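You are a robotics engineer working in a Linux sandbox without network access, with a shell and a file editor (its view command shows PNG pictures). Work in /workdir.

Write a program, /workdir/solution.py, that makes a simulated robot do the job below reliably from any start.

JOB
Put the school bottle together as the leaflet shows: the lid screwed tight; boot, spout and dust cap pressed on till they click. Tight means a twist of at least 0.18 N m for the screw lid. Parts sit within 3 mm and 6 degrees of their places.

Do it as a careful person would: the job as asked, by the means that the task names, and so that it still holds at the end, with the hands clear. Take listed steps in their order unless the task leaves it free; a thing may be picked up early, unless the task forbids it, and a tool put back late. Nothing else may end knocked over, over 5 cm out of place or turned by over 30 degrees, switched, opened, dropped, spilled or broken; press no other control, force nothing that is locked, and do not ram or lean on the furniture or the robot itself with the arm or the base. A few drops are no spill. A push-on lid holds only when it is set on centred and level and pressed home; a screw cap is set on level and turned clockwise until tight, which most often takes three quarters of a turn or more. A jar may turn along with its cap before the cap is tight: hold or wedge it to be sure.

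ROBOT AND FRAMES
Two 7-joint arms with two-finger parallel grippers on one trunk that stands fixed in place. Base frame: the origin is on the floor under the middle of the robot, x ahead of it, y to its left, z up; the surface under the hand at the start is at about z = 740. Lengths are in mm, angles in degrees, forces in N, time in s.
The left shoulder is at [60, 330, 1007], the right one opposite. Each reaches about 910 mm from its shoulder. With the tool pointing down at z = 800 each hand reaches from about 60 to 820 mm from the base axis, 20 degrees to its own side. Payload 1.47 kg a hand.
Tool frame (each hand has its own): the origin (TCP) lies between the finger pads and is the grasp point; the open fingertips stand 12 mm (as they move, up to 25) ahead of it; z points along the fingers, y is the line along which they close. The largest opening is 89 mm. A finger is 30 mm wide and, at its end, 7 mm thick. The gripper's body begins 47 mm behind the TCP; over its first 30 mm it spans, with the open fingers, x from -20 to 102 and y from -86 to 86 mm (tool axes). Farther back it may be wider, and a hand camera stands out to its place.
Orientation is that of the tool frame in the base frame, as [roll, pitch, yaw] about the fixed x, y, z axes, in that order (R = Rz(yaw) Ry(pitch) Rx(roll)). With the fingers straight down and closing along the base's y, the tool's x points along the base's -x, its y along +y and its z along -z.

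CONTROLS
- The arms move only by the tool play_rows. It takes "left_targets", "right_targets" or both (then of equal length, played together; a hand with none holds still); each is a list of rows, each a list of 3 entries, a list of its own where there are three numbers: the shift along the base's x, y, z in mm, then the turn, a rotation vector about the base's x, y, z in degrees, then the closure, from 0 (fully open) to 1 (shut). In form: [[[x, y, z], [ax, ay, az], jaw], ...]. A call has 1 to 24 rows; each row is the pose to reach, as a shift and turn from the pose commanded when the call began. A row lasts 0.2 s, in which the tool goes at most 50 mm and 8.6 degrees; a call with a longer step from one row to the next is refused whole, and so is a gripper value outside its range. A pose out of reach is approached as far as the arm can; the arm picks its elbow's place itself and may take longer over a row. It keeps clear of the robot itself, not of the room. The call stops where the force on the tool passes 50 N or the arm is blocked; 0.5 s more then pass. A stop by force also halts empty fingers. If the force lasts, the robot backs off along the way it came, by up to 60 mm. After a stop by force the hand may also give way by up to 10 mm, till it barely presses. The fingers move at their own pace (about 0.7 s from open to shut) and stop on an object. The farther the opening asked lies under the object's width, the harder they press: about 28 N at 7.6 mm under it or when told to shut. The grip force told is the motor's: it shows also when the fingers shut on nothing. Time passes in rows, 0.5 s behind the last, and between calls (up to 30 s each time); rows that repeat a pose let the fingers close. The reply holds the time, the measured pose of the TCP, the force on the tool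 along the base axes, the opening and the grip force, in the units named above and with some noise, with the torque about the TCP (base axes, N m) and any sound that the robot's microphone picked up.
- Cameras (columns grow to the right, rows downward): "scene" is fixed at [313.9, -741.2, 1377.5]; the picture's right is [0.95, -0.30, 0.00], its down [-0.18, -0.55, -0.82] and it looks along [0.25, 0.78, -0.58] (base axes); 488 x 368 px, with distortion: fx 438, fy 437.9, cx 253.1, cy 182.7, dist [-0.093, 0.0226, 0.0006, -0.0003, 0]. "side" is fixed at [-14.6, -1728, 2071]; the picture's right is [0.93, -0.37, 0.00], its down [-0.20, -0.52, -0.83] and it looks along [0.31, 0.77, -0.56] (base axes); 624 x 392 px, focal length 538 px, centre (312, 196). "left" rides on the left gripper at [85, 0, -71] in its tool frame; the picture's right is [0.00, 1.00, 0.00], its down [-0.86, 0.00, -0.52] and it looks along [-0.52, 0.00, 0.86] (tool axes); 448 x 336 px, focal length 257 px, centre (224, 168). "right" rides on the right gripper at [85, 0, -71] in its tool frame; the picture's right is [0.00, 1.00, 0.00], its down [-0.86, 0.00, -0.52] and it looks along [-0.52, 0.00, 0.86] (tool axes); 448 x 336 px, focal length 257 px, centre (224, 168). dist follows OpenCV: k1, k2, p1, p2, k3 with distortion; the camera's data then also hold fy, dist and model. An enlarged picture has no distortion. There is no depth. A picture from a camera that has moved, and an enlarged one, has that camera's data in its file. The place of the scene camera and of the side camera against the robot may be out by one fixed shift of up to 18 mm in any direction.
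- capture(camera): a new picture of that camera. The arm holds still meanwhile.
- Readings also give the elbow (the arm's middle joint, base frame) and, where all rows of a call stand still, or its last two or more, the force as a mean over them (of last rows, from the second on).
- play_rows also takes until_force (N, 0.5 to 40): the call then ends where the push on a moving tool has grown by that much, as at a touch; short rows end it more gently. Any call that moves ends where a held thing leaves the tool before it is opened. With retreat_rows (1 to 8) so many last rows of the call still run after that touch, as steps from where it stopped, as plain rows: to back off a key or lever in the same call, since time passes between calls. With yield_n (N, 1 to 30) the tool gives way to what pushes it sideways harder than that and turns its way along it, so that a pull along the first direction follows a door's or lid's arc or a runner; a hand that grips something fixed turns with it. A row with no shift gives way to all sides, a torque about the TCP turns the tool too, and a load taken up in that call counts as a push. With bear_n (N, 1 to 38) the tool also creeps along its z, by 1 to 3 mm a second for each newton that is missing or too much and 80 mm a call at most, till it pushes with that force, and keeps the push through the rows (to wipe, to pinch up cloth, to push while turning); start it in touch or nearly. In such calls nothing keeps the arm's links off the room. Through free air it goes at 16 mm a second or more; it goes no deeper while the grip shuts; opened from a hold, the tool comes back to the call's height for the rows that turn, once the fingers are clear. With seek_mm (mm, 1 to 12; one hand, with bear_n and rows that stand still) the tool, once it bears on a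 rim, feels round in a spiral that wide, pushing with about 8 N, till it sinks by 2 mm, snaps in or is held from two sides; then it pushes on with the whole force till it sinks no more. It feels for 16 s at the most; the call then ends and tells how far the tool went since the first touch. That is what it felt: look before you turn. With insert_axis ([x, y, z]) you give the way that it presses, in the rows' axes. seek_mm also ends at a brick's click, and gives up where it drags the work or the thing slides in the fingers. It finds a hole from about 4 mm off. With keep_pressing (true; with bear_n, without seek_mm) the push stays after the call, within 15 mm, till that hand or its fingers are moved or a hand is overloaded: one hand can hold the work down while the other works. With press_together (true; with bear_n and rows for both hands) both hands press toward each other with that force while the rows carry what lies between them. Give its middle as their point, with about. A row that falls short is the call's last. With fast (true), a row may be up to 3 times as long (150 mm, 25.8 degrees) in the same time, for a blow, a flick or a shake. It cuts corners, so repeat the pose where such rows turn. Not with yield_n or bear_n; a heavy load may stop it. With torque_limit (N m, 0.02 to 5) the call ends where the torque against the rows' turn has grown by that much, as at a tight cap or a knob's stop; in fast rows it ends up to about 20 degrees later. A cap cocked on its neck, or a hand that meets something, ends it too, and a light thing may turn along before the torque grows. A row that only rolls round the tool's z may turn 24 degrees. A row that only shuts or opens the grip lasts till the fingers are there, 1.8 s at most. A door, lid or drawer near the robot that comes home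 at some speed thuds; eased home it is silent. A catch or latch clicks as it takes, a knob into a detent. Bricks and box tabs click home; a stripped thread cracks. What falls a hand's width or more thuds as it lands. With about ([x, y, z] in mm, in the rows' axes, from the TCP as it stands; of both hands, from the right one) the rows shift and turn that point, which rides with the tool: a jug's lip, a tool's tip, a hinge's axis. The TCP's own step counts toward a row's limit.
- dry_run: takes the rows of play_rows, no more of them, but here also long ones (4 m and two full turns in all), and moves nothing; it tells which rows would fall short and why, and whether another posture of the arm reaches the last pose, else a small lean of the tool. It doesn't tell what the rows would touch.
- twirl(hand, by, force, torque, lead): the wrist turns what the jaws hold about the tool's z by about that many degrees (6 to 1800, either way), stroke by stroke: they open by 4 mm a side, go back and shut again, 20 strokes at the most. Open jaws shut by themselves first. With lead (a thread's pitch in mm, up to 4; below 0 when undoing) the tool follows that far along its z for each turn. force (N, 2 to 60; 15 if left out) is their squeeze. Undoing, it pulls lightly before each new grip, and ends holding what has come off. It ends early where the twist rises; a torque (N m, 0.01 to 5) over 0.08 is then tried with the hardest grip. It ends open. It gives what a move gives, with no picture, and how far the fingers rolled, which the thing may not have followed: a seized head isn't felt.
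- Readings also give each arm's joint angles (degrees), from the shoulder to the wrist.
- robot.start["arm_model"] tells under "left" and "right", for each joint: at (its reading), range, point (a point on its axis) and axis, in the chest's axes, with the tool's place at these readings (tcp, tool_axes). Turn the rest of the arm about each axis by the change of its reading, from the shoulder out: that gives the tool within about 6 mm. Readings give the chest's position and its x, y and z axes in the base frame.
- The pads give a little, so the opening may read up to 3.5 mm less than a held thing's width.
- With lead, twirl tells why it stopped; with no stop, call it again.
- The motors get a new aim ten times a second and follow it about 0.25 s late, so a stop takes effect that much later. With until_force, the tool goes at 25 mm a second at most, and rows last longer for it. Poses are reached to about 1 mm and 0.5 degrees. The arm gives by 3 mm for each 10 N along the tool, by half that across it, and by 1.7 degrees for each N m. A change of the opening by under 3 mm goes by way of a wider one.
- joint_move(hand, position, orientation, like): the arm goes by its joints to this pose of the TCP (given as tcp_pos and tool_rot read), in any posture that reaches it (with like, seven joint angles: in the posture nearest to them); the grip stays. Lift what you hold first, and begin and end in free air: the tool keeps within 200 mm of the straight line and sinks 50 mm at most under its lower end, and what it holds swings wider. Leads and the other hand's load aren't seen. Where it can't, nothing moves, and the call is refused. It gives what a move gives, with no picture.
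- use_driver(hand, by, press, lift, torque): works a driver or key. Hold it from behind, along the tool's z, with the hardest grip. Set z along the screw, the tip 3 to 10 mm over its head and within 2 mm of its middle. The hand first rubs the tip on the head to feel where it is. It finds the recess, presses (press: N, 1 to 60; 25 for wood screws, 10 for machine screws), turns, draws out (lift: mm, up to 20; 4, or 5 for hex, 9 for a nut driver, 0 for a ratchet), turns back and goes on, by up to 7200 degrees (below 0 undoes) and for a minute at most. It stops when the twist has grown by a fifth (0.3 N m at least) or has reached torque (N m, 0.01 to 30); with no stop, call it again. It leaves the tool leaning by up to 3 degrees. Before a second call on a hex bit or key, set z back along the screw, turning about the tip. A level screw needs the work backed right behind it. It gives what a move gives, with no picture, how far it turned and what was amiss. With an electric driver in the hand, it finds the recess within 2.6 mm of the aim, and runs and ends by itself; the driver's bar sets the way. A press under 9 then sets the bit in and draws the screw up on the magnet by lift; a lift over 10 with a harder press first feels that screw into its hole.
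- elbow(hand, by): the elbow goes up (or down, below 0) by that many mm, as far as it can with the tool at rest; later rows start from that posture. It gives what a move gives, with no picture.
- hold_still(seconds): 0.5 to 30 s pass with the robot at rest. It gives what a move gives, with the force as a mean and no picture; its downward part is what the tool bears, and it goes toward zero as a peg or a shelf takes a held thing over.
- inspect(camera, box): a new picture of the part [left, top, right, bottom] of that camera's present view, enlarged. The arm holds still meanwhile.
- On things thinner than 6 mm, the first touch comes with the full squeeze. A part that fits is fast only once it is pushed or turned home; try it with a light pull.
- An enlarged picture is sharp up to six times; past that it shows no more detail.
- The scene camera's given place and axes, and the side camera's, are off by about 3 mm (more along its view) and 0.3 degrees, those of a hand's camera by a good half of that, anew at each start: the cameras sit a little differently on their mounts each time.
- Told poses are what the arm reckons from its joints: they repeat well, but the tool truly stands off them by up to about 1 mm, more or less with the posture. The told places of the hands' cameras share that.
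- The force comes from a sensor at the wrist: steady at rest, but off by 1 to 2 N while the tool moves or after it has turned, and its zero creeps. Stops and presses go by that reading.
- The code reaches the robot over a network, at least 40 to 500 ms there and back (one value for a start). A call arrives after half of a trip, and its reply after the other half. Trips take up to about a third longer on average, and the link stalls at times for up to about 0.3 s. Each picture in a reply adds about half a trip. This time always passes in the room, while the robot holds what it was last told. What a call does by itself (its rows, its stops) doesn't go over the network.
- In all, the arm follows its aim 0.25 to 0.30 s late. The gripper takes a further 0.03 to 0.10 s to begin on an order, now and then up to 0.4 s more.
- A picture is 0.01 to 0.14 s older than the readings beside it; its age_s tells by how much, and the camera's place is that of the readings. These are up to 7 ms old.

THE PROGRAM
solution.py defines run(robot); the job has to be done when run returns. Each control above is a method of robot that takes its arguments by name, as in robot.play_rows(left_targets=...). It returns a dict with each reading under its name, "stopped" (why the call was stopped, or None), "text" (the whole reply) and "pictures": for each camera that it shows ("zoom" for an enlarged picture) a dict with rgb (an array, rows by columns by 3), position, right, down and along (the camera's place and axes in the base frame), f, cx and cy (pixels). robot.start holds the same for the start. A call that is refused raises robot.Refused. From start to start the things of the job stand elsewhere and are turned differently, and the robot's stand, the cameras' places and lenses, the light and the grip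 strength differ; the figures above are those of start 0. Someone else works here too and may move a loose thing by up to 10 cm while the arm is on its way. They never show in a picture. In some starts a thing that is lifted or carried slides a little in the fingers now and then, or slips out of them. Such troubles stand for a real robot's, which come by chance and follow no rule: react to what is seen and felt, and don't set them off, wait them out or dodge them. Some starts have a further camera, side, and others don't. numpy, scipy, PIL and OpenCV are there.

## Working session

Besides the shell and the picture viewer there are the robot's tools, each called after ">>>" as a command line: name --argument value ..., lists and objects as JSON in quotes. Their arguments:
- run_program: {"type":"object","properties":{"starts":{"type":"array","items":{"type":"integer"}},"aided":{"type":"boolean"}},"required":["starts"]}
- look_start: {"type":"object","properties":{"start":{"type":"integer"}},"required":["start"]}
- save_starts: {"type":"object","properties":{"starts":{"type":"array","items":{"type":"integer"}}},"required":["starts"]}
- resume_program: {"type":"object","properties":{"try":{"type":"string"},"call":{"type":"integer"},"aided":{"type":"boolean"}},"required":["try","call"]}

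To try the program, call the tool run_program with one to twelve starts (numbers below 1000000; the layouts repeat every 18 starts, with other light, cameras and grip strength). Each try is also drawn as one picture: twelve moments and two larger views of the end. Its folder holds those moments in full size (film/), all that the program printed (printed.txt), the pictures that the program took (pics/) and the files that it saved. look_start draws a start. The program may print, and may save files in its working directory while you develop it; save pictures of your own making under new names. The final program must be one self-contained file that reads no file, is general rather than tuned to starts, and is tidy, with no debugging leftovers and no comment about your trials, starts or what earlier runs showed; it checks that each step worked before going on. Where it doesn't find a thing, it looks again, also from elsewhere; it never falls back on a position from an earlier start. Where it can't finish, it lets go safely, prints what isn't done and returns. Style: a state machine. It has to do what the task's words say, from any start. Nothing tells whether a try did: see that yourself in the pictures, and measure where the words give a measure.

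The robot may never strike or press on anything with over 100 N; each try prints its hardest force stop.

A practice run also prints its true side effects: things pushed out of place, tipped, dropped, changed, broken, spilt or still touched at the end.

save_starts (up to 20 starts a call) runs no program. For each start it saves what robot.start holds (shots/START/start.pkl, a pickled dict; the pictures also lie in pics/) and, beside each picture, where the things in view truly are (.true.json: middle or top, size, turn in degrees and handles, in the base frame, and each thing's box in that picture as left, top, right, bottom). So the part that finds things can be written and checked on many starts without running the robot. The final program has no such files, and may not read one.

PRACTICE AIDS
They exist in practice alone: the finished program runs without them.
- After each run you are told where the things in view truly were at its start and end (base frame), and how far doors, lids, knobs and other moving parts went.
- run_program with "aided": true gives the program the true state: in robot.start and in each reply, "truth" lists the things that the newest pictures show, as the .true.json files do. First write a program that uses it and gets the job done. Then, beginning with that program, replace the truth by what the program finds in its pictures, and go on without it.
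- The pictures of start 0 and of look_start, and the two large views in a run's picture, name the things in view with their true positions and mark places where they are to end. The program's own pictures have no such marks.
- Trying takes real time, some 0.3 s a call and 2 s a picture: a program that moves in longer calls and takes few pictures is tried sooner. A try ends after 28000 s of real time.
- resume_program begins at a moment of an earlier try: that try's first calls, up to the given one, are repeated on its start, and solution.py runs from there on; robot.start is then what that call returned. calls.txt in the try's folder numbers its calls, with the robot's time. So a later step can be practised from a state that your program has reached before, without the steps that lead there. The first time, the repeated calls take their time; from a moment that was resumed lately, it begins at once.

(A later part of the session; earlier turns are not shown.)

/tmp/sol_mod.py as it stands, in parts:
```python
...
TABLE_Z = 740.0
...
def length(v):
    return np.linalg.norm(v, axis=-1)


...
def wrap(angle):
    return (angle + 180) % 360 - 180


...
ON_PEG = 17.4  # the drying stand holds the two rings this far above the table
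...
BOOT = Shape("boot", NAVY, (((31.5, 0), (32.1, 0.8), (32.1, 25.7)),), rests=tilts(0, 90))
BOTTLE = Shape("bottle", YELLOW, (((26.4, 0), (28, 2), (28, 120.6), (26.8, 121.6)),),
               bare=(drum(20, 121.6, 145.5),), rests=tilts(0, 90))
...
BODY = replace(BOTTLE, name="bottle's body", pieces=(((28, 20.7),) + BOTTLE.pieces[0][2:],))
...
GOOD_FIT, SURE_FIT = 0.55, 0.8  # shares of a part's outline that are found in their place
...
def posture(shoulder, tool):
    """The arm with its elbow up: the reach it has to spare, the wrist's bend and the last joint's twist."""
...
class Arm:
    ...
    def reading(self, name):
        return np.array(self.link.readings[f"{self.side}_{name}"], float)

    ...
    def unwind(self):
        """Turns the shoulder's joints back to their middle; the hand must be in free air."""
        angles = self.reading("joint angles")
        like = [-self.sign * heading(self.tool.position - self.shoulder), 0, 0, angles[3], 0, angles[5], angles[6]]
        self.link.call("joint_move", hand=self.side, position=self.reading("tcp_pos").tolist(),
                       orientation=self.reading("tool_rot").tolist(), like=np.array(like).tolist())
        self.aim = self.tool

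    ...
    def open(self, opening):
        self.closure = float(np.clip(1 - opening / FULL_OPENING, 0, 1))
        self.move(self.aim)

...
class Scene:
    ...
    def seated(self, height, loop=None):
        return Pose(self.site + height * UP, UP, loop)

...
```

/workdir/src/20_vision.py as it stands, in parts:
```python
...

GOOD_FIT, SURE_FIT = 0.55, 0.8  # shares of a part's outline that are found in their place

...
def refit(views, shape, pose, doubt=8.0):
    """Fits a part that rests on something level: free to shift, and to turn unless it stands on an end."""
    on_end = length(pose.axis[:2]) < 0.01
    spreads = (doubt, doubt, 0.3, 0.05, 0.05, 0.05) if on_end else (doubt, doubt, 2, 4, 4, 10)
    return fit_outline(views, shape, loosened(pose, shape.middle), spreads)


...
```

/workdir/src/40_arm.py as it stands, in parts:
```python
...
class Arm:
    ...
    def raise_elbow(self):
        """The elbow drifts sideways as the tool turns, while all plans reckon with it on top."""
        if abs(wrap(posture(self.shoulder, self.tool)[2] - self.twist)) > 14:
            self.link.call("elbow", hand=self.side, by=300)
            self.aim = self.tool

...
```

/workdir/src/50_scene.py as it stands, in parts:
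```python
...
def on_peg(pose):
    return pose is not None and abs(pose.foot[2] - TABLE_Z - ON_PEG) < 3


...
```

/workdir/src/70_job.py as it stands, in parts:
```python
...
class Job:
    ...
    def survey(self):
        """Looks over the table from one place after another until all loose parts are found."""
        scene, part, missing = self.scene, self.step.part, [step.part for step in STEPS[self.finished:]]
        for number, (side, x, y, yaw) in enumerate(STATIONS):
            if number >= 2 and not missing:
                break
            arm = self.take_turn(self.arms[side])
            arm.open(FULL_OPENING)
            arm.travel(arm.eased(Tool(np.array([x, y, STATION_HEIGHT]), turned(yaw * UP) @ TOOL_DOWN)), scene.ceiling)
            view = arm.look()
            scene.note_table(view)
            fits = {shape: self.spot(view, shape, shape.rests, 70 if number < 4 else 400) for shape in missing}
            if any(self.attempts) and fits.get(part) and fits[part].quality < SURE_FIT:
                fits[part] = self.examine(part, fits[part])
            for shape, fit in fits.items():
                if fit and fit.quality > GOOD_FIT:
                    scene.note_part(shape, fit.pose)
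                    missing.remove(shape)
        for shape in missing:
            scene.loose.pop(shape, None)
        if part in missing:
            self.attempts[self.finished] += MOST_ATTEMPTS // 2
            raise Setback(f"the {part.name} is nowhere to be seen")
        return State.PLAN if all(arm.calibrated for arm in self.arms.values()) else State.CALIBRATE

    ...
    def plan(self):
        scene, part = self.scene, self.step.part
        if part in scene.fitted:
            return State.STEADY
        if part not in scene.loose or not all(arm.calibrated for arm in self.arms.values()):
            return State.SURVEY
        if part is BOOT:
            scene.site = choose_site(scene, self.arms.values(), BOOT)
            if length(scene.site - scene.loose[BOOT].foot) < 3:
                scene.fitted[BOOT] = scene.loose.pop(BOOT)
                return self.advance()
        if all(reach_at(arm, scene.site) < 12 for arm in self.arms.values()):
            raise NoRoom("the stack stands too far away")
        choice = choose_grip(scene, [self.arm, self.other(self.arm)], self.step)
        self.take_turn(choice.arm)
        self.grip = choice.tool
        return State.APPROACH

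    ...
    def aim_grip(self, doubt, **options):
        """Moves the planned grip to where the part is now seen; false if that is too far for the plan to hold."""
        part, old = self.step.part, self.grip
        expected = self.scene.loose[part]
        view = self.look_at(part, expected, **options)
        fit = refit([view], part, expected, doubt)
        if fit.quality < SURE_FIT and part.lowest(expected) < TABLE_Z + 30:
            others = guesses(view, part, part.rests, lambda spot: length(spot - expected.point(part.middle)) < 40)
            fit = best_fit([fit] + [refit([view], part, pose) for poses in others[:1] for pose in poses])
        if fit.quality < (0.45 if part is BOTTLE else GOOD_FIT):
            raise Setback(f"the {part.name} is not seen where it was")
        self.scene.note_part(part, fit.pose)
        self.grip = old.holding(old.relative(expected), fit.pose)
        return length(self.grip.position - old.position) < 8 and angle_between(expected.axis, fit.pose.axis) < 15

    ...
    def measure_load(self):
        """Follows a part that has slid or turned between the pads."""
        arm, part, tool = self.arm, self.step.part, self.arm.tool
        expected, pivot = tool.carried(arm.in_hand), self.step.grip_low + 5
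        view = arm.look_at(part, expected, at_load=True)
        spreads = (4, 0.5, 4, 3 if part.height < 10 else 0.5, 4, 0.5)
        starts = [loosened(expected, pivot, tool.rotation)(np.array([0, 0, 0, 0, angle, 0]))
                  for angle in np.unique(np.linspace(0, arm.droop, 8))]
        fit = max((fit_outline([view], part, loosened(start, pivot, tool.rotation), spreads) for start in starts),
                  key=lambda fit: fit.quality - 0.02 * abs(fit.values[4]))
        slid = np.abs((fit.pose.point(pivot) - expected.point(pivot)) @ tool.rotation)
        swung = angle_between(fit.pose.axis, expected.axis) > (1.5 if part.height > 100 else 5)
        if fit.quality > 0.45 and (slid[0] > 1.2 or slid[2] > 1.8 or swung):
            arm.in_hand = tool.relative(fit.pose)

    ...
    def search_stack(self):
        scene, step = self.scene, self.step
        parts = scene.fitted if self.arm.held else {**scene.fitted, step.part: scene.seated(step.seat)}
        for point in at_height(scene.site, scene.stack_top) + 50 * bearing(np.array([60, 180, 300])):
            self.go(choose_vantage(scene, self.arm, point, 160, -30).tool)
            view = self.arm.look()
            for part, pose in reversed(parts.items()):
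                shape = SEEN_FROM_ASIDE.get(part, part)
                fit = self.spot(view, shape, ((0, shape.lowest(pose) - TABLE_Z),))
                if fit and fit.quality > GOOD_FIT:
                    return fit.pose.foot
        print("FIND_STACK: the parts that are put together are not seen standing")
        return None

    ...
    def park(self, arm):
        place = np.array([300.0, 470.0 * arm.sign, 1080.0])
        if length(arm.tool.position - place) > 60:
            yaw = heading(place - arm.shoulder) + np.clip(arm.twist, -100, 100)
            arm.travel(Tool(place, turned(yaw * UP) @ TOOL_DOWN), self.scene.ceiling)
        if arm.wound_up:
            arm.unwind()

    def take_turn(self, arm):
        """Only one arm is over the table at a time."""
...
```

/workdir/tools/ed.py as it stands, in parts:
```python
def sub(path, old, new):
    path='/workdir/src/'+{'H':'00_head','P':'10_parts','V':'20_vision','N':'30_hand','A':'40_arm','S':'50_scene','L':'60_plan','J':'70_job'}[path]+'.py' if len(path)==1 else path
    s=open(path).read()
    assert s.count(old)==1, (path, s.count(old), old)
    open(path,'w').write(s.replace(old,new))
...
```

```bash
cd /workdir; tail -c +29001 src/70_job.py; cat tools/build.sh; cat tools/ed.py
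```

```text
#!/bin/bash
cd /workdir; if [ "$1" = final ]; then cat src/*.py > solution.py; else cat src/*.py dev/harness.py $@ > solution.py; fi; python3 -c "import ast;ast.parse(open('solution.py').read())" && wc -l solution.py
def sub(path, old, new):
    path='/workdir/src/'+{'H':'00_head','P':'10_parts','V':'20_vision','N':'30_hand','A':'40_arm','S':'50_scene','L':'60_plan','J':'70_job'}[path]+'.py' if len(path)==1 else path
    s=open(path).read()
    assert s.count(old)==1, (path, s.count(old), old)
    open(path,'w').write(s.replace(old,new))
def between(path, a, b, new):
    path='/workdir/src/'+{'H':'00_head','P':'10_parts','V':'20_vision','N':'30_hand','A':'40_arm','S':'50_scene','L':'60_plan','J':'70_job'}[path]+'.py'
    s=open(path).read()
    assert s.count(a)==1,(s.count(a),a)
    i=s.index(a); j=len(s) if b is None else s.index(b,i+1)
    open(path,'w').write(s[:i]+new+s[j:])
```

```bash
cd /workdir; python3 -c "
from PIL import Image
ims=[Image.open(f'runs/034_start121/pics/{i}_left.png').convert('RGB') for i in (215,218,220)]
W=sum(i.width for i in ims); im=Image.new('RGB',(W,ims[0].height)); x=0
for i in ims: im.paste(i,(x,0)); x+=i.width
im.save('view/a.png')"; cat dev/harness.py
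```

```text
# ======== development harness
import pickle as _pk, time as _tm, traceback as _tb
np.set_printoptions(precision=1, suppress=True, linewidth=220)
_LOG = []; _FITS = []; _T = {}; _N = [0, 0]; _SEEN = {}
_NAMES = {'boot': 'bottle boot', 'lid': 'screw lid', 'spout': 'drinking spout', 'straw': 'drinking straw', 'bottle': 'school bottle', "bottle's mouth": 'school bottle', "straw's flange": 'drinking straw', "bottle's body": 'school bottle'}
def _log(*a): _LOG.append(' '.join(str(x) for x in a))
_call0 = Link.call
def _call(self, control, **kw):
    r = _call0(self, control, **kw); _N[0] += 1
    if control in ('capture', 'inspect'):
        _N[1] += 1
        for p in r['pictures'].values(): p['n'] = _N[0]
        for t in r.get('truth', ()):
            if 'centre' not in t: continue
            _T[t['name']] = t
        return r
    side = kw.get('hand') or ('left' if 'left_targets' in kw else 'right')
    extra = [x[:200] for x in r['text'].split('\n') if not x.startswith(('left_', 'left j', 'right_', 'right j', 'chest', 'clock'))]
    _log(f"    #{_N[0]} t{r['clock']} {side[0]} {control[:5]}{len(kw.get(side + '_targets', ()))}", r[side + '_tcp_pos'], r[side + '_tool_rot'], 'w', r[side + '_width'], 'g', r[side + '_grip_force'], 'F', r[side + '_contact_force'], 'Tz', r[side + '_ft_torque'][2], 'q', [int(q) for q in r[side + '_joint angles']], *(['!!'] + extra if extra else []))
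    return r
Link.call = _call
_view0 = View.__init__
def _view(self, picture, *a):
    _view0(self, picture, *a); self.picture = picture
View.__init__ = _view
_fit0 = fit_outline
def fit_outline(views, shape, pose_of, spreads, *a, **kw):
    f = _fit0(views, shape, pose_of, spreads, *a, **kw); t = _T.get(_NAMES.get(shape.name, shape.name)); err = ''
    if t:
        full = {BODY: BOTTLE, MOUTH: BOTTLE, FLANGE: STRAW}.get(shape, shape); c = np.array(t['centre'])
        if shape is RING: c = c - 14 * bearing(t['yaw'])
        err = f"err {f.pose.point(full.middle) - c} true tilt {t['tilt']}"
    _log(f"  fit{len(_FITS)} #{_N[0]} {shape.name} q{f.quality:.2f} n{f.count} at {f.pose.point(shape.middle)} tilt {f.pose.tilt:.1f} d {f.values}", err)
    _FITS.append(([(v.picture, v.tint, v.position, v.axes, np.packbits(v.hidden)) for v in views], shape.name, vars(pose_of(np.zeros(len(spreads)))), vars(f.pose), spreads, f.quality, t))
    return f
def _wrap(name):
    f0 = getattr(Job, name)
    def f(self):
        _log(name.upper(), STEPS[min(self.finished, 7)].part.name, self.arm.side, f"#{_N[0]} t{self.link.readings['clock']}")
        return f0(self)
    setattr(Job, name, f)
for _s in State:
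    if _s is not State.END: _wrap(_s.name.lower())
_print = print; _OUT = []
def print(*a): _OUT.append(' '.join(str(x) for x in a)); _log('PRINT', *a)
def _finish():
    import collections
    _print('; '.join(f"{k[:90]}{' x%d' % n if n > 1 else ''}" for k, n in collections.Counter(_OUT).items()))
    open('log.txt', 'w').write('\n'.join(_LOG) + '\n'); _pk.dump(_FITS, open('fits.pkl', 'wb'))
def run(robot):
    try: Job(robot).run()
    except Exception: _log(_tb.format_exc()); _print(_tb.format_exc()[-250:])
    _finish()
```

View /workdir/view/a.png

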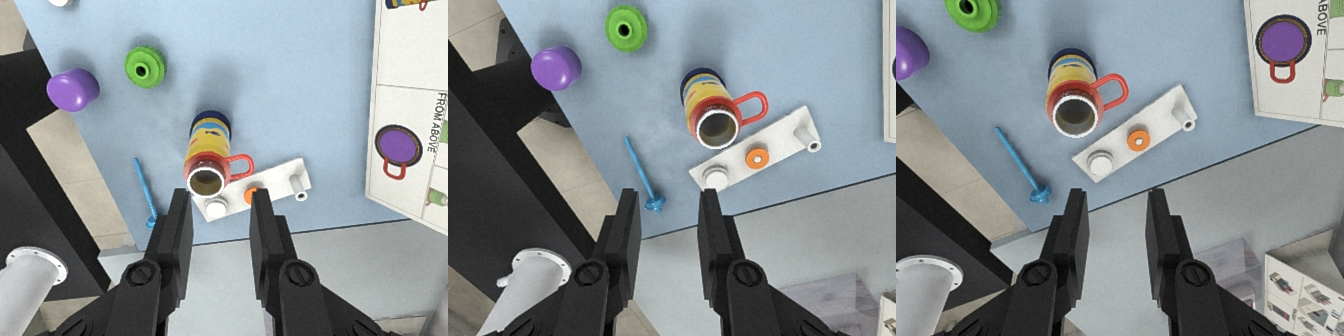

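```bash
cd /workdir; cat tools/F.py; ls runs/034_start121/pics | sed -n '1,200p' | grep -E '^2(1|2)'; grep -n -A22 "^FIND_STACK" runs/034_start121/log.txt | cut -c1-220 | head -50
```

```text
from S import *
ALL={s.name:s for s in (BOOT,BOTTLE,RING,STRAW,SEAL,LID,SPOUT,CAP,MOUTH,FLANGE,BODY)}
_C={}
def load(run,i):
    if run not in _C: _C[run]=pickle.load(open(glob.glob(f'/workdir/runs/{run}/fits.pkl')[0],'rb'))
    vs,name,p0,p1,spreads,q,t=_C[run][i]
    views=[]
    for pic,tint,pos,axes,hid in vs:
        v=View(pic,tint);v.position=pos;v.axes=axes;v.hidden=np.unpackbits(hid)[:v.hidden.size].reshape(v.hidden.shape);views.append(v)
    return views,ALL[name],Pose(**p0),Pose(**p1),spreads,q,t
if __name__=='__main__':
    ims=[];like='-l' in sys.argv
    for a in sys.argv[1:]:
        if a[0]=='-':continue
        run,idx=a.split(':');n,s=run.split('_');run=f'{int(n):03d}_start{s}'
        for i in idx.split(','):
            views,sh,p0,p1,sp,q,t=load(run,int(i))
            for v in views:
                im=overlay(v,sh,p1,text=f'{a.split(":")[0]}:{i} {sh.name} q{q:.2f}')
                for p in v.project(outline(v,sh,p0)[0])[::3]: cv2.circle(im,tuple(int(x) for x in p),1,(255,255,255),-1)
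                ims.append(im)
                if like: ims.append(overlay(v,sh,None,like=True))
    sheet(ims,cols=min(len(ims),3 if len(ims) in (3,5,6,9) and not like else 4),scale=1 if len(ims)<4 else .75)
215_left.json
215_left.png
216_zoom.json
216_zoom.png
218_left.json
218_left.png
220_left.json
220_left.png
223_left.json
223_left.png
224_zoom.json
224_zoom.png
225_zoom.json
225_zoom.png
226_zoom.json
226_zoom.png
228_zoom.json
228_zoom.png
228:FIND_STACK straw left #178 t274.8
229-    #179 t275.9 l play_1 [332.5, -165.7, 935.2] [180.0, 0.2, 50.4] w 28.9 g 0.0 F [0.0, 0.2, -0.2] Tz 0.0 q [67, 19, -7, 96, 2, 63, 109]
230-    #180 t278.4 l play_8 [539.8, 3.8, 1050.1] [-179.8, 0.3, 80.1] w 28.9 g 0.0 F [-0.1, 0.0, 0.2] Tz 0.02 q [47, 22, -18, 75, 7, 83, 110]
231-  fit72 #182 bottle's body q0.52 n178 at [507.2 -68.1 828.1] tilt 0.0 d [ -4.5 -21.1   0.    0.    0.    0. ] err [-1.8  1.9 -0.2] true tilt 0
232-    #183 t281.0 l play_3 [469.8, -41.1, 1050.1] [180.0, -0.1, 69.9] w 28.9 g 0.1 F [0.4, 0.1, 0.3] Tz 0.01 q [54, 15, -14, 84, 3, 80, 109]
233-    #185 t283.0 l play_2 [525.1, -65.6, 1045.9] [170.8, 4.0, 69.7] w 28.9 g 0.0 F [0.0, 0.2, 0.4] Tz 0.02 q [54, 19, -17, 83, 7, 68, 106]
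234-PRINT FIND_STACK: the parts that are put together are not seen standing
235-SURVEY straw left #186 t283.0
236-    #187 t285.0 l play_1 [524.8, -66.0, 1046.2] [170.8, 4.0, 69.7] w 88.5 g 0.0 F [-0.1, 0.2, 0.4] Tz 0.02 q [54, 19, -17, 83, 7, 68, 106]
237-    #188 t287.5 l play_8 [519.6, 230.5, 1099.2] [-179.9, 0.4, 90.0] w 88.5 g 0.0 F [0.2, 0.0, 0.2] Tz 0.01 q [40, -1, -27, 96, 0, 84, 102]
238-  fit73 #190 straw q0.97 n245 at [ 368.3 -171.9  753.6] tilt 83.0 d [0.8 0.1 0.1 0.  0.  0.1] err [-4.7  2.1  0.6] true tilt 83
239-  fit74 #191 lid q0.98 n171 at [438.1  40.7 760.5] tilt 0.0 d [-0.3 -1.9 -0.   0.   0.   0. ] err [-2.9  1.7 -0.5] true tilt 0
240-  fit75 #191 lid q0.28 n219 at [445.1  50.  766.1] tilt 87.1 d [-0.5 -0.8  0.2  0.1 -2.9  3.9] err [ 4.1 11.   5.1] true tilt 0
241-  fit76 #191 lid q0.41 n211 at [435.4  46.5 766.2] tilt 92.3 d [-2.4 -2.   0.3  0.8 -2.2 -1.5] err [-5.6  7.5  5.2] true tilt 0
242-  fit77 #191 lid q0.39 n206 at [444.   52.8 761.5] tilt 142.3 d [ 0.8  0.3 -0.1 -1.   0.9 -1.8] err [ 3.  13.8  0.5] true tilt 0
243-  fit78 #191 lid q0.53 n173 at [440.7  44.7 762. ] tilt 139.8 d [ 1.9 -0.9  0.4 -1.3 -0.   2.4] err [-0.3  5.7  1. ] true tilt 0
244-  fit79 #191 lid q0.41 n170 at [441.8  49.6 760.5] tilt 180.0 d [-0.5 -4.3 -0.   0.   0.  -0. ] err [ 0.8 10.6 -0.5] true tilt 0
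245-  fit80 #192 spout q0.94 n138 at [359.6 140.3 755.6] tilt 0.0 d [ 0.5  1.2  0.   0.   0.  -0. ] err [-2.4  2.3  0.6] true tilt 0
246-  fit81 #192 spout q0.32 n165 at [360.4 149.5 754.3] tilt 89.3 d [-2.  -0.   0.1  0.7 -0.1 -2.7] err [-1.6 11.5 -0.7] true tilt 0
247-  fit82 #192 spout q0.47 n158 at [356.4 136.9 754. ] tilt 91.0 d [-0.   0.3 -0.2  0.8 -0.7 -4.1] err [-5.6 -1.1 -1. ] true tilt 0
248-  fit83 #192 spout q0.61 n160 at [365.9 137.  751.3] tilt 119.9 d [ 1.8  1.7 -0.1  1.8  0.6  1. ] err [ 3.9 -1.  -3.7] true tilt 0
249-  fit84 #192 spout q0.88 n138 at [357.4 138.1 750.7] tilt 117.7 d [ 1.8  0.9 -0.6 -0.5 -0.   4.4] err [-4.6  0.1 -4.3] true tilt 0
250-  fit85 #193 dust cap q0.98 n223 at [333.   30.5 763.8] tilt 0.0 d [-0.9 -1.  -0.   0.   0.   0. ] err [-4.   2.5 -0.2] true tilt 0
```

```bash
cd /workdir/tools; cat > e.py <<'EOF'
from ed import *
sub('V',"spreads = (doubt, doubt, 0.3, 0.05, 0.05, 0.05) if on_end else (doubt, doubt, 2, 4, 4, 10)",
        "spreads = (doubt, doubt, 2) + ((0.05, 0.05, 0.05) if on_end else (4, 4, 10))")
sub('S',"abs(pose.foot[2] - TABLE_Z - ON_PEG) < 3","abs(pose.foot[2] - TABLE_Z - ON_PEG) < 8")
sub('J',"""            if length(scene.site - scene.loose[BOOT].foot) < 3:
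                scene.fitted[BOOT] = scene.loose.pop(BOOT)
""","""            if length((scene.site - scene.loose[BOOT].foot)[:2]) < 3:
                del scene.loose[BOOT]
                scene.fitted[BOOT] = scene.seated(0)
""")
sub('A',"""        if abs(wrap(posture(self.shoulder, self.tool)[2] - self.twist)) > 14:
""","""        drift = abs(wrap(posture(self.shoulder, self.tool)[2] - self.twist))
        if drift > 14 and abs(self.reading("joint angles")[0]) < 135:
""")
sub('J',"""        if arm.wound_up:
            arm.unwind()
""","""        if arm.wound_up:
            with suppress(Setback):
                arm.unwind()
""")
sub('J',"point, 160, -30).tool)","point, 150, -90).tool)")
sub('J',"""                if fit and fit.quality > GOOD_FIT:
                    return fit.pose.foot
""","""                if fit and fit.quality > (FAIR_FIT if shape is BODY else GOOD_FIT):
                    return fit.pose.foot
""")
sub('V',"GOOD_FIT, SURE_FIT = 0.55, 0.8  #","FAIR_FIT, GOOD_FIT, SURE_FIT = 0.45, 0.55, 0.8  #")
sub('J',"(0.45 if part is BOTTLE else GOOD_FIT)","(FAIR_FIT if part is BOTTLE else GOOD_FIT)")
sub('J',"if fit.quality > 0.45 and (slid","if fit.quality > FAIR_FIT and (slid")
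EOF
python3 e.py; cd ..; grep -n "refit(" src/*.py
```

```text
src/20_vision.py:255:def refit(views, shape, pose, doubt=8.0):
src/70_job.py:106:            fits.append(best_fit(refit([enlarged], shape, pose) for pose in poses))
src/70_job.py:121:        resting = best_fit(refit(views, shape, pose) for pose in [doubtful.pose] + on_ends)
src/70_job.py:139:        fit = refit([self.arm.look_at(shape, expected)], shape, expected, doubt)
src/70_job.py:204:        fit = refit([view], part, expected, doubt)
src/70_job.py:207:            fit = best_fit([fit] + [refit([view], part, pose) for poses in others[:1] for pose in poses])
src/70_job.py:255:            fit = refit([arm.look_at(mark, scene.fitted[step.onto])], mark, scene.fitted[step.onto])
```

```bash
cd /workdir; tools/build.sh; awk 'length>120{print FILENAME": "FNR": "length}' src/*.py; python3 -m pyflakes --version; python3 -m pycodestyle --version; python3 -m flake8 --version
```

```text
1860 solution.py
python3.13: No module named pyflakes
python3.13: No module named pycodestyle
python3.13: No module named flake8
```

>>> run_program --starts '[105,122,123,124,125,126,127,128,129,130,131,132]' --aided true

```text
start 105: the program ran to its end; ended at 582 s after 451 calls; force stops 0; side effects: none; picture: runs/035_start105/film.png
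truly, at the start (base frame, mm): bottle boot middle [415.0, -25.0, 753.0], turned -71.0 degrees; carry ring middle [449.0, -178.0, 762.0], turned -180.0 degrees; drinking straw middle [496.0, -280.0, 753.0], turned -34.0 degrees; sealing ring middle [538.0, -178.0, 760.0], turned 90.0 degrees; school bottle middle [586.0, -45.0, 813.0], turned 72.0 degrees; screw lid middle [425.0, 90.0, 761.0], turned -118.0 degrees; drinking spout middle [488.0, -44.0, 755.0], turned -81.0 degrees; dust cap middle [604.0, 40.0, 764.0], turned 72.0 degrees; drying stand middle [533.0, -178.0, 770.0], turned -90.0 degrees
truly, at the end (base frame, mm): bottle boot middle [523.0, 123.0, 753.0], turned -91.0 degrees; carry ring middle [510.0, 126.0, 871.0], turned 168.0 degrees; drinking straw middle [524.0, 123.0, 837.0], turned 169.0 degrees; sealing ring middle [524.0, 123.0, 896.0], turned 175.0 degrees; school bottle middle [523.0, 123.0, 818.0], turned 179.0 degrees; screw lid middle [523.0, 123.0, 897.0], turned -11.0 degrees; drinking spout middle [523.0, 123.0, 924.0], turned 62.0 degrees; dust cap middle [523.0, 123.0, 926.0], turned -168.0 degrees
The lid bears 0.35 N m.; APPROACH: the spout is not seen where it was; The bottle is put together.

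start 122: the program ran to its end; ended at 724 s after 492 calls; force stops 0; side effects: none; picture: runs/035_start122/film.png
truly, at the start (base frame, mm): bottle boot middle [426.0, 133.0, 753.0], turned 48.0 degrees; carry ring middle [561.0, -117.0, 762.0], turned 144.0 degrees; drinking straw middle [673.0, -242.0, 753.0], turned 83.0 degrees; sealing ring middle [633.0, -169.0, 760.0], turned 54.0 degrees; school bottle middle [497.0, 37.0, 813.0], turned -103.0 degrees; screw lid middle [409.0, -119.0, 761.0], turned -119.0 degrees; drinking spout middle [700.0, 38.0, 755.0], turned -90.0 degrees; dust cap middle [634.0, 138.0, 764.0], turned -25.0 degrees; plait tassel middle [723.0, 322.0, 754.0], turned -90.0 degrees; moon ornament middle [716.0, 400.0, 750.0], turned -90.0 degrees; jewellery tray middle [763.0, 355.0, 745.0], turned -90.0 degrees; large head jewel middle [803.0, 315.0, 750.0], turned -90.0 degrees; drying stand middle [629.0, -166.0, 770.0], turned -126.0 degrees; medium medallion middle [808.0, 400.0, 750.0], turned -90.0 degrees; bottle leaflet middle [870.0, -82.0, 873.0], turned -90.0 degrees
truly, at the end (base frame, mm): bottle boot middle [427.0, 128.0, 753.0], turned 59.0 degrees; carry ring middle [414.0, 124.0, 871.0], turned -165.0 degrees; drinking straw middle [428.0, 128.0, 837.0], turned -147.0 degrees; sealing ring middle [428.0, 128.0, 896.0], turned -156.0 degrees; school bottle middle [427.0, 128.0, 818.0], turned -180.0 degrees; screw lid middle [427.0, 128.0, 897.0], turned 99.0 degrees; drinking spout middle [427.0, 128.0, 924.0], turned 160.0 degrees; dust cap middle [427.0, 128.0, 926.0], turned -164.0 degrees
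CARRY: the bottle has slipped; CARRY: stopped in row 6 (right hand): the held thing left the tool; The lid bears 0.30 N m.; GRASP: the dust cap is not seen where it was; The bottle is put together.

start 123: the program ran to its end; ended at 621 s after 410 calls; force stops 0; side effects: none; picture: runs/035_start123/film.png
truly, at the start (base frame, mm): bottle boot middle [415.0, -25.0, 753.0], turned -71.0 degrees; carry ring middle [449.0, -178.0, 762.0], turned -180.0 degrees; drinking straw middle [496.0, -280.0, 753.0], turned -34.0 degrees; sealing ring middle [538.0, -178.0, 760.0], turned 90.0 degrees; school bottle middle [586.0, -45.0, 813.0], turned 72.0 degrees; screw lid middle [425.0, 90.0, 761.0], turned -118.0 degrees; drinking spout middle [488.0, -44.0, 755.0], turned -81.0 degrees; dust cap middle [604.0, 40.0, 764.0], turned 72.0 degrees; drying stand middle [533.0, -178.0, 770.0], turned -90.0 degrees; plait tassel middle [723.0, 322.0, 754.0], turned -90.0 degrees
truly, at the end (base frame, mm): bottle boot middle [520.0, 116.0, 753.0], turned -93.0 degrees; carry ring middle [507.0, 119.0, 871.0], turned 166.0 degrees; drinking straw middle [520.0, 117.0, 837.0], turned 170.0 degrees; sealing ring middle [520.0, 117.0, 896.0], turned 174.0 degrees; school bottle middle [520.0, 116.0, 818.0], turned 179.0 degrees; screw lid middle [520.0, 116.0, 897.0], turned -10.0 degrees; drinking spout middle [520.0, 116.0, 924.0], turned 8.0 degrees; dust cap middle [520.0, 116.0, 926.0], turned 103.0 degrees
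The lid bears 0.28 N m.; The bottle is put together.

start 124: the program ran to its end; ended at 556 s after 416 calls; force stops 0; side effects: none; picture: runs/035_start124/film.png
truly, at the start (base frame, mm): bottle boot middle [446.0, 262.0, 753.0], turned -93.0 degrees; carry ring middle [424.0, -67.0, 762.0], turned 177.0 degrees; drinking straw middle [550.0, 156.0, 753.0], turned 30.0 degrees; sealing ring middle [513.0, -72.0, 760.0], turned 87.0 degrees; school bottle middle [688.0, 251.0, 813.0], turned 60.0 degrees; screw lid middle [420.0, 80.0, 761.0], turned -91.0 degrees; drinking spout middle [547.0, 9.0, 755.0], turned 119.0 degrees; dust cap middle [677.0, 114.0, 764.0], turned 127.0 degrees; drying stand middle [508.0, -72.0, 770.0], turned -93.0 degrees; plait tassel middle [673.0, 472.0, 754.0], turned -90.0 degrees; moon ornament middle [666.0, 550.0, 750.0], turned -90.0 degrees; jewellery tray middle [713.0, 505.0, 745.0], turned -90.0 degrees; large head jewel middle [753.0, 465.0, 750.0], turned -90.0 degrees; medium medallion middle [758.0, 550.0, 750.0], turned -90.0 degrees
truly, at the end (base frame, mm): bottle boot middle [382.0, 179.0, 753.0], turned 158.0 degrees; carry ring middle [369.0, 180.0, 871.0], turned 179.0 degrees; drinking straw middle [382.0, 180.0, 837.0], turned 41.0 degrees; sealing ring middle [383.0, 180.0, 896.0], turned -143.0 degrees; school bottle middle [382.0, 179.0, 818.0], turned -169.0 degrees; screw lid middle [382.0, 179.0, 897.0], turned -149.0 degrees; drinking spout middle [382.0, 179.0, 924.0], turned -51.0 degrees; dust cap middle [382.0, 179.0, 926.0], turned 27.0 degrees; heat knob middle [488.0, -610.0, 749.0], turned -40.0 degrees; clear cover middle [638.0, -535.0, 793.0],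 turned -90.0 degrees
The lid bears 0.31 N m.; The bottle is put together.

start 125: the program ran to its end; ended at 3089 s after 1004 calls; force stops 0; side effects: none; picture: runs/035_start125/film.png
truly, at the start (base frame, mm): bottle boot middle [617.0, -61.0, 753.0], turned 3.0 degrees; carry ring middle [489.0, -160.0, 762.0], turned -180.0 degrees; drinking straw middle [485.0, -268.0, 753.0], turned 117.0 degrees; sealing ring middle [578.0, -160.0, 760.0], turned 90.0 degrees; school bottle middle [683.0, 84.0, 813.0], turned -14.0 degrees; screw lid middle [446.0, 32.0, 761.0], turned -40.0 degrees; drinking spout middle [391.0, 173.0, 755.0], turned -26.0 degrees; dust cap middle [539.0, 97.0, 764.0], turned 74.0 degrees; drying stand middle [573.0, -160.0, 770.0], turned -90.0 degrees
truly, at the end (base frame, mm): bottle boot middle [551.0, -41.0, 753.0], turned 174.0 degrees; carry ring middle [557.0, -53.0, 871.0], turned -64.0 degrees; drinking straw middle [551.0, -41.0, 837.0], turned -10.0 degrees; sealing ring middle [552.0, -41.0, 896.0], turned 35.0 degrees; school bottle middle [551.0, -41.0, 818.0], turned 87.0 degrees; screw lid middle [551.0, -41.0, 897.0], turned -46.0 degrees; drinking spout middle [391.0, 173.0, 755.0], turned -26.0 degrees; dust cap middle [539.0, 97.0, 764.0], turned 74.0 degrees
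The lid bears 0.27 N m. x2; The lid bears 0.37 N m.; The lid bears 0.30 N m.; The lid bears 0.34 N m.; The lid bears 0.33 N m. x2; The lid bears 0.31 N m.; The lid bears 0.36 N m.; The lid bears 0.42 N m.; The lid bears 0.28 N m.; The lid bears 0.35 N m.; Not done: lid, spout, dust cap.

start 126: the program ran to its end; ended at 540 s after 377 calls; force stops 0; side effects: none; picture: runs/035_start126/film.png
truly, at the start (base frame, mm): bottle boot middle [509.0, -117.0, 753.0], turned 25.0 degrees; carry ring middle [499.0, -258.0, 762.0], turned -168.0 degrees; drinking straw middle [706.0, -287.0, 753.0], turned 151.0 degrees; sealing ring middle [586.0, -240.0, 760.0], turned 102.0 degrees; school bottle middle [470.0, 7.0, 813.0], turned 119.0 degrees; screw lid middle [651.0, -23.0, 761.0], turned 154.0 degrees; drinking spout middle [733.0, 138.0, 755.0], turned 54.0 degrees; dust cap middle [593.0, 103.0, 764.0], turned -29.0 degrees; drying stand middle [582.0, -241.0, 770.0], turned -78.0 degrees
truly, at the end (base frame, mm): bottle boot middle [507.0, -114.0, 753.0], turned 24.0 degrees; carry ring middle [494.0, -115.0, 871.0], turned -175.0 degrees; drinking straw middle [507.0, -114.0, 837.0], turned 164.0 degrees; sealing ring middle [507.0, -113.0, 896.0], turned -118.0 degrees; school bottle middle [507.0, -114.0, 818.0], turned 89.0 degrees; screw lid middle [507.0, -114.0, 897.0], turned 30.0 degrees; drinking spout middle [507.0, -114.0, 924.0], turned -36.0 degrees; dust cap middle [507.0, -114.0, 926.0], turned -49.0 degrees
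The lid bears 0.44 N m.; The bottle is put together.

start 127: the program ran to its end; ended at 524 s after 412 calls; force stops 0; side effects: none; picture: runs/035_start127/film.png
truly, at the start (base frame, mm): bottle boot middle [642.0, 37.0, 753.0], turned 27.0 degrees; carry ring middle [538.0, -63.0, 762.0], turned 164.0 degrees; drinking straw middle [414.0, -16.0, 753.0], turned 170.0 degrees; sealing ring middle [624.0, -87.0, 760.0], turned 74.0 degrees; school bottle middle [607.0, 144.0, 813.0], turned 6.0 degrees; screw lid middle [499.0, 142.0, 761.0], turned -14.0 degrees; drinking spout middle [385.0, 245.0, 755.0], turned 141.0 degrees; dust cap middle [545.0, 258.0, 764.0], turned -87.0 degrees; drying stand middle [619.0, -86.0, 770.0], turned -106.0 degrees
truly, at the end (base frame, mm): bottle boot middle [449.0, -128.0, 753.0], turned -143.0 degrees; carry ring middle [462.0, -126.0, 871.0], turned 13.0 degrees; drinking straw middle [448.0, -128.0, 837.0], turned 21.0 degrees; sealing ring middle [448.0, -128.0, 896.0], turned 14.0 degrees; school bottle middle [449.0, -128.0, 818.0], turned -76.0 degrees; screw lid middle [449.0, -128.0, 897.0], turned 125.0 degrees; drinking spout middle [449.0, -128.0, 924.0], turned 41.0 degrees; dust cap middle [449.0, -128.0, 926.0], turned -156.0 degrees; heat knob middle [538.0, -660.0, 749.0], turned -40.0 degrees
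The lid bears 0.31 N m.; The bottle is put together.

start 128: the program ran to its end; ended at 504 s after 387 calls; force stops 0; side effects: none; picture: runs/035_start128/film.png
truly, at the start (base frame, mm): bottle boot middle [490.0, 66.0, 753.0], turned -67.0 degrees; carry ring middle [400.0, -262.0, 762.0], turned 169.0 degrees; drinking straw middle [706.0, 0.0, 753.0], turned 22.0 degrees; sealing ring middle [487.0, -280.0, 760.0], turned 79.0 degrees; school bottle middle [444.0, -108.0, 813.0], turned 134.0 degrees; screw lid middle [600.0, 28.0, 761.0], turned 132.0 degrees; drinking spout middle [743.0, 108.0, 755.0], turned 179.0 degrees; dust cap middle [612.0, -113.0, 764.0], turned -155.0 degrees; drying stand middle [483.0, -279.0, 770.0], turned -101.0 degrees; plait tassel middle [723.0, 272.0, 754.0], turned -90.0 degrees
truly, at the end (base frame, mm): bottle boot middle [494.0, 67.0, 753.0], turned -76.0 degrees; carry ring middle [481.0, 69.0, 871.0], turned 174.0 degrees; drinking straw middle [495.0, 68.0, 836.0], turned -161.0 degrees; sealing ring middle [496.0, 67.0, 896.0], turned -179.0 degrees; school bottle middle [494.0, 68.0, 818.0], turned -100.0 degrees; screw lid middle [494.0, 68.0, 897.0], turned 66.0 degrees; drinking spout middle [494.0, 68.0, 924.0], turned 79.0 degrees; dust cap middle [494.0, 68.0, 926.0], turned 34.0 degrees; drying stand middle [483.0, -278.0, 770.0], turned -101.0 degrees
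The lid bears 0.61 N m.; The bottle is put together.

start 129: the program ran to its end; ended at 622 s after 383 calls; force stops 0; side effects: none; picture: runs/035_start129/film.png
truly, at the start (base frame, mm): bottle boot middle [488.0, 103.0, 753.0], turned -91.0 degrees; carry ring middle [489.0, -260.0, 762.0], turned -180.0 degrees; drinking straw middle [481.0, -351.0, 753.0], turned -81.0 degrees; sealing ring middle [578.0, -260.0, 760.0], turned 90.0 degrees; school bottle middle [606.0, -63.0, 813.0], turned 45.0 degrees; screw lid middle [585.0, 34.0, 761.0], turned 174.0 degrees; drinking spout middle [470.0, -110.0, 755.0], turned 7.0 degrees; dust cap middle [555.0, -148.0, 764.0], turned 178.0 degrees; drying stand middle [573.0, -260.0, 770.0], turned -90.0 degrees; bottle leaflet middle [853.0, -112.0, 873.0], turned -94.0 degrees
truly, at the end (base frame, mm): bottle boot middle [490.0, 101.0, 753.0], turned -85.0 degrees; carry ring middle [477.0, 100.0, 871.0], turned -174.0 degrees; drinking straw middle [491.0, 101.0, 837.0], turned 160.0 degrees; sealing ring middle [490.0, 101.0, 896.0], turned -155.0 degrees; school bottle middle [490.0, 101.0, 818.0], turned -130.0 degrees; screw lid middle [490.0, 101.0, 897.0], turned 118.0 degrees; drinking spout middle [490.0, 101.0, 924.0], turned -132.0 degrees; dust cap middle [490.0, 101.0, 926.0], turned -141.0 degrees
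The lid bears 0.44 N m.; The bottle is put together.

start 130: the program ran to its end; ended at 535 s after 411 calls; force stops 0; side effects: none; picture: runs/035_start130/film.png
truly, at the start (base frame, mm): bottle boot middle [472.0, -43.0, 753.0], turned 139.0 degrees; carry ring middle [407.0, -211.0, 762.0], turned -171.0 degrees; drinking straw middle [696.0, -98.0, 753.0], turned 158.0 degrees; sealing ring middle [495.0, -197.0, 760.0], turned 99.0 degrees; school bottle middle [752.0, -251.0, 813.0], turned -86.0 degrees; screw lid middle [638.0, 122.0, 761.0], turned -106.0 degrees; drinking spout middle [605.0, 8.0, 755.0], turned -143.0 degrees; dust cap middle [572.0, -66.0, 764.0], turned 174.0 degrees; drying stand middle [490.0, -198.0, 770.0], turned -81.0 degrees; clear cover middle [688.0, -685.0, 793.0], turned -90.0 degrees; plait tassel middle [723.0, 322.0, 754.0], turned -90.0 degrees; bottle leaflet middle [914.0, -88.0, 873.0], turned -86.0 degrees
truly, at the end (base frame, mm): bottle boot middle [472.0, -43.0, 753.0], turned 130.0 degrees; carry ring middle [458.0, -42.0, 871.0], turned 172.0 degrees; drinking straw middle [472.0, -43.0, 837.0], turned 148.0 degrees; sealing ring middle [472.0, -44.0, 896.0], turned 141.0 degrees; school bottle middle [472.0, -43.0, 818.0], turned 35.0 degrees; screw lid middle [472.0, -43.0, 897.0], turned -142.0 degrees; drinking spout middle [472.0, -43.0, 924.0], turned 37.0 degrees; dust cap middle [472.0, -43.0, 926.0], turned 45.0 degrees
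APPROACH: the lid is not seen where it was; The lid bears 0.47 N m.; The bottle is put together.

start 131: the program ran to its end; ended at 579 s after 450 calls; force stops 0; side effects: none; picture: runs/035_start131/film.png
truly, at the start (base frame, mm): bottle boot middle [346.0, -198.0, 753.0], turned 107.0 degrees; carry ring middle [452.0, -179.0, 762.0], turned -180.0 degrees; drinking straw middle [339.0, -46.0, 751.0], turned 62.0 degrees; sealing ring middle [541.0, -178.0, 760.0], turned 90.0 degrees; school bottle middle [567.0, 171.0, 813.0], turned 177.0 degrees; screw lid middle [338.0, 63.0, 761.0], turned -39.0 degrees; drinking spout middle [587.0, -41.0, 755.0], turned -49.0 degrees; dust cap middle [413.0, 176.0, 764.0], turned -66.0 degrees; drying stand middle [536.0, -178.0, 770.0], turned -90.0 degrees; plait tassel middle [673.0, 372.0, 754.0], turned -90.0 degrees; bottle leaflet middle [823.0, -12.0, 873.0], turned -87.0 degrees
truly, at the end (base frame, mm): bottle boot middle [490.0, 51.0, 753.0], turned 149.0 degrees; carry ring middle [504.0, 52.0, 871.0], turned 2.0 degrees; drinking straw middle [489.0, 51.0, 837.0], turned 171.0 degrees; sealing ring middle [490.0, 51.0, 896.0], turned -177.0 degrees; school bottle middle [490.0, 51.0, 818.0], turned -55.0 degrees; screw lid middle [490.0, 51.0, 897.0], turned 91.0 degrees; drinking spout middle [490.0, 51.0, 924.0], turned 41.0 degrees; dust cap middle [490.0, 51.0, 926.0], turned -97.0 degrees
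CARRY: stopped in row 21 (left hand): the held thing left the tool; The lid bears 0.41 N m.; The bottle is put together.

start 132: the program ran to its end; ended at 722 s after 526 calls; force stops 0; side effects: sb hood on the floor; picture: runs/035_start132/film.png
truly, at the start (base frame, mm): bottle boot middle [439.0, 237.0, 753.0], turned 26.0 degrees; carry ring middle [450.0, -145.0, 762.0], turned -175.0 degrees; drinking straw middle [634.0, -118.0, 753.0], turned -130.0 degrees; sealing ring middle [539.0, -136.0, 760.0], turned 95.0 degrees; school bottle middle [433.0, 4.0, 813.0], turned 104.0 degrees; screw lid middle [718.0, 15.0, 761.0], turned 169.0 degrees; drinking spout middle [617.0, 116.0, 755.0], turned 74.0 degrees; dust cap middle [554.0, 87.0, 764.0], turned 176.0 degrees; plait tassel middle [723.0, 422.0, 754.0], turned -90.0 degrees; drying stand middle [534.0, -137.0, 770.0], turned -85.0 degrees; moon ornament middle [716.0, 500.0, 750.0], turned -90.0 degrees; jewellery tray middle [763.0, 455.0, 745.0], turned -90.0 degrees; large head jewel middle [803.0, 415.0, 750.0], turned -90.0 degrees
truly, at the end (base frame, mm): bottle boot middle [439.0, 147.0, 753.0], turned -8.0 degrees; carry ring middle [425.0, 147.0, 871.0], turned 175.0 degrees; drinking straw middle [439.0, 147.0, 837.0], turned -34.0 degrees; sealing ring middle [438.0, 147.0, 896.0], turned -158.0 degrees; school bottle middle [439.0, 147.0, 818.0], turned -91.0 degrees; screw lid middle [439.0, 147.0, 897.0], turned -132.0 degrees; drinking spout middle [439.0, 147.0, 924.0], turned 54.0 degrees; dust cap middle [533.0, -51.0, 24.0], turned -137.0 degrees; heat knob middle [538.0, -660.0, 749.0], turned -40.0 degrees
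CARRY: the bottle has slipped; The lid bears 0.37 N m.; CARRY: stopped in row 13 (left hand): the held thing left the tool; SURVEY: the dust cap is nowhere to be seen x2; Not done: dust cap.
```

```bash
cd /workdir; grep -n -A8 "^CHECK" runs/035_start125/log.txt | grep -E "CHECK|fit" | cut -c1-200 | head -50
```

```text
120:CHECK boot right #87 t168.4
123-  fit57 #91 boot q1.00 n260 at [559.9 -29.8 751. ] tilt 0.7 d [-0.1  0.2 -1.8  0.6  0.4  0. ] err [-0.1  0.2 -2. ] true tilt 0
174:CHECK bottle left #133 t248.2
177-  fit65 #137 bottle's mouth q0.90 n174 at [558.7 -31.  887.1] tilt 1.8 d [-1.3 -0.2 -3.2  1.3 -1.3  0. ] err [ 2.4  1.6 -3.4] true tilt 0
221:CHECK carry ring left #175 t313.9
224-  fit70 #179 carry ring q0.88 n194 at [558.8 -32.  868.5] tilt 0.9 d [ 0.5 -0.6 -2.4  0.5 -0.8 -0. ] err [-0.2  0.  -2.5] true tilt 0
284:CHECK straw left #226 t400.6
287-  fit82 #230 straw's flange q0.87 n215 at [559.5 -30.6 899.6] tilt 0.4 d [ 0.5  0.8 -1.4  0.4 -0.2 -0. ] err [ 0.7 -0.2 -1.9] true tilt 0
326:CHECK sealing ring right #263 t465.6
329-  fit87 #267 sealing ring q0.99 n226 at [559.3 -29.5 894.4] tilt 0.9 d [-0.2  0.1 -1.6  0.9 -0.2  0. ] err [ 0.3  0.5 -1.6] true tilt 0
375:CHECK lid right #307 t532.7
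378-  fit92 #311 lid q1.00 n259 at [558.9 -29.3 901.1] tilt 0.8 d [ 0.1  0.1 -2.4 -0.3 -0.7  0. ] err [-0.1  0.7 -1.9] true tilt 0
411:CHECK lid left #339 t635.2
414-  fit95 #343 lid q0.97 n260 at [558.5 -29.3 894.5] tilt 0.9 d [ 0.   0.1 -3.5  0.1 -0.9 -0. ] err [-0.5 -0.3 -2.5] true tilt 0
444:CHECK lid left #369 t751.1
447-  fit98 #373 lid q0.98 n260 at [557.5 -30.  900.6] tilt 0.1 d [-0.7 -1.4 -2.9  0.1 -0.1 -0. ] err [ 0.5 -0.  -2.4] true tilt 0
478:CHECK lid left #399 t853.0
481-  fit101 #403 lid q0.99 n258 at [558.4 -27.4 894.5] tilt 0.7 d [ 0.5  1.9 -3.5  0.4 -0.5 -0. ] err [ 0.4 -0.4 -2.5] true tilt 0
508:CHECK lid left #426 t970.1
511-  fit104 #430 lid q0.98 n265 at [557.3 -30.6 900.4] tilt 0.2 d [-1.4 -3.7 -3.1 -0.2 -0.1  0. ] err [ 0.3 -0.6 -2.6] true tilt 0
542:CHECK lid left #456 t1071.9
545-  fit107 #460 lid q0.97 n260 at [558.1 -30.5 894.5] tilt 1.4 d [ 0.5 -0.7 -3.5  1.  -1.  -0. ] err [ 0.1 -0.5 -2.5] true tilt 0
574:CHECK lid left #485 t1189.8
577-  fit110 #489 lid q0.98 n264 at [556.9 -35.9 900.2] tilt 1.7 d [-1.7 -5.8 -3.3  0.3 -1.7  0. ] err [-0.1  0.1 -2.8] true tilt 0
610:CHECK lid left #517 t1295.1
613-  fit113 #521 lid q0.97 n254 at [558.3 -32.1 894.5] tilt 1.4 d [ 0.8  3.3 -3.5 -0.6 -1.3 -0. ] err [-0.7 -0.1 -2.5] true tilt 0
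641:CHECK lid left #545 t1415.1
644-  fit116 #549 lid q0.99 n266 at [558.3 -34.1 900.4] tilt 1.1 d [-1.  -2.6 -3.1 -0.3  1.1  0. ] err [ 0.3 -0.1 -2.6] true tilt 0
675:CHECK lid left #575 t1516.3
678-  fit119 #579 lid q0.98 n261 at [557.8 -34.  894.6] tilt 1.2 d [-0.4 -0.6 -3.4  0.3 -1.2 -0. ] err [-0.2  0.  -2.4] true tilt 0
705:CHECK lid left #602 t1632.4
708-  fit122 #606 lid q0.98 n263 at [556.6 -36.5 900.4] tilt 0.5 d [-1.7 -3.  -3.1 -0.4 -0.3  0. ] err [-0.4 -0.5 -2.6] true tilt 0
740:CHECK lid left #633 t1737.9
743-  fit125 #637 lid q0.97 n265 at [556.  -36.6 894.5] tilt 0.4 d [-0.9  0.1 -3.5  0.2 -0.4 -0. ] err [ 0.  -0.6 -2.5] true tilt 0
770:CHECK lid left #660 t1847.0
773-  fit128 #664 lid q0.94 n262 at [554.  -37.7 900.4] tilt 0.9 d [-2.3 -2.  -3.1  0.5 -0.7 -0. ] err [ 0.  -0.7 -2.6] true tilt 0
805:CHECK lid left #691 t1949.8
808-  fit131 #695 lid q0.97 n259 at [553.5 -37.6 894.5] tilt 0.3 d [-0.6 -0.8 -3.5  0.  -0.3 -0. ] err [-0.5 -0.6 -2.5] true tilt 0
838:CHECK lid left #721 t2069.9
841-  fit134 #725 lid q0.96 n262 at [553.2 -37.3 900.3] tilt 1.1 d [-0.5 -0.5 -3.2  0.2 -1.1  0. ] err [ 0.2 -0.3 -2.7] true tilt 0
874:CHECK lid left #753 t2175.8
877-  fit137 #757 lid q0.95 n264 at [553.  -38.4 894.5] tilt 1.0 d [-0.7 -1.8 -3.5  0.6 -0.7  0. ] err [-0.  -0.4 -2.5] true tilt 0
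904:CHECK lid left #780 t2298.1
907-  fit140 #784 lid q0.94 n264 at [551.1 -41.3 900.4] tilt 0.9 d [-2.  -4.  -3.1  0.7 -0.5 -0. ] err [ 0.1 -0.3 -2.6] true tilt 0
938:CHECK lid left #810 t2401.1
941-  fit143 #814 lid q0.95 n260 at [551.6 -39.5 894.5] tilt 0.7 d [-0.1  0.9 -3.5  0.5 -0.6  0. ] err [-0.4 -0.5 -2.5] true tilt 0
970:CHECK lid left #839 t2516.5
973-  fit146 #843 lid q0.98 n263 at [550.9 -40.2 900.3] tilt 0.7 d [-1.1 -1.6 -3.2  0.3 -0.6  0. ] err [-0.1 -0.2 -2.7] true tilt 0
1006:CHECK lid left #871 t2620.2
1009-  fit149 #875 lid q0.95 n259 at [551.8 -39.1 894.6] tilt 0.1 d [-0.  -0.1 -3.4 -0.1  0.   0. ] err [-0.2 -0.1 -2.4] true tilt 0
```

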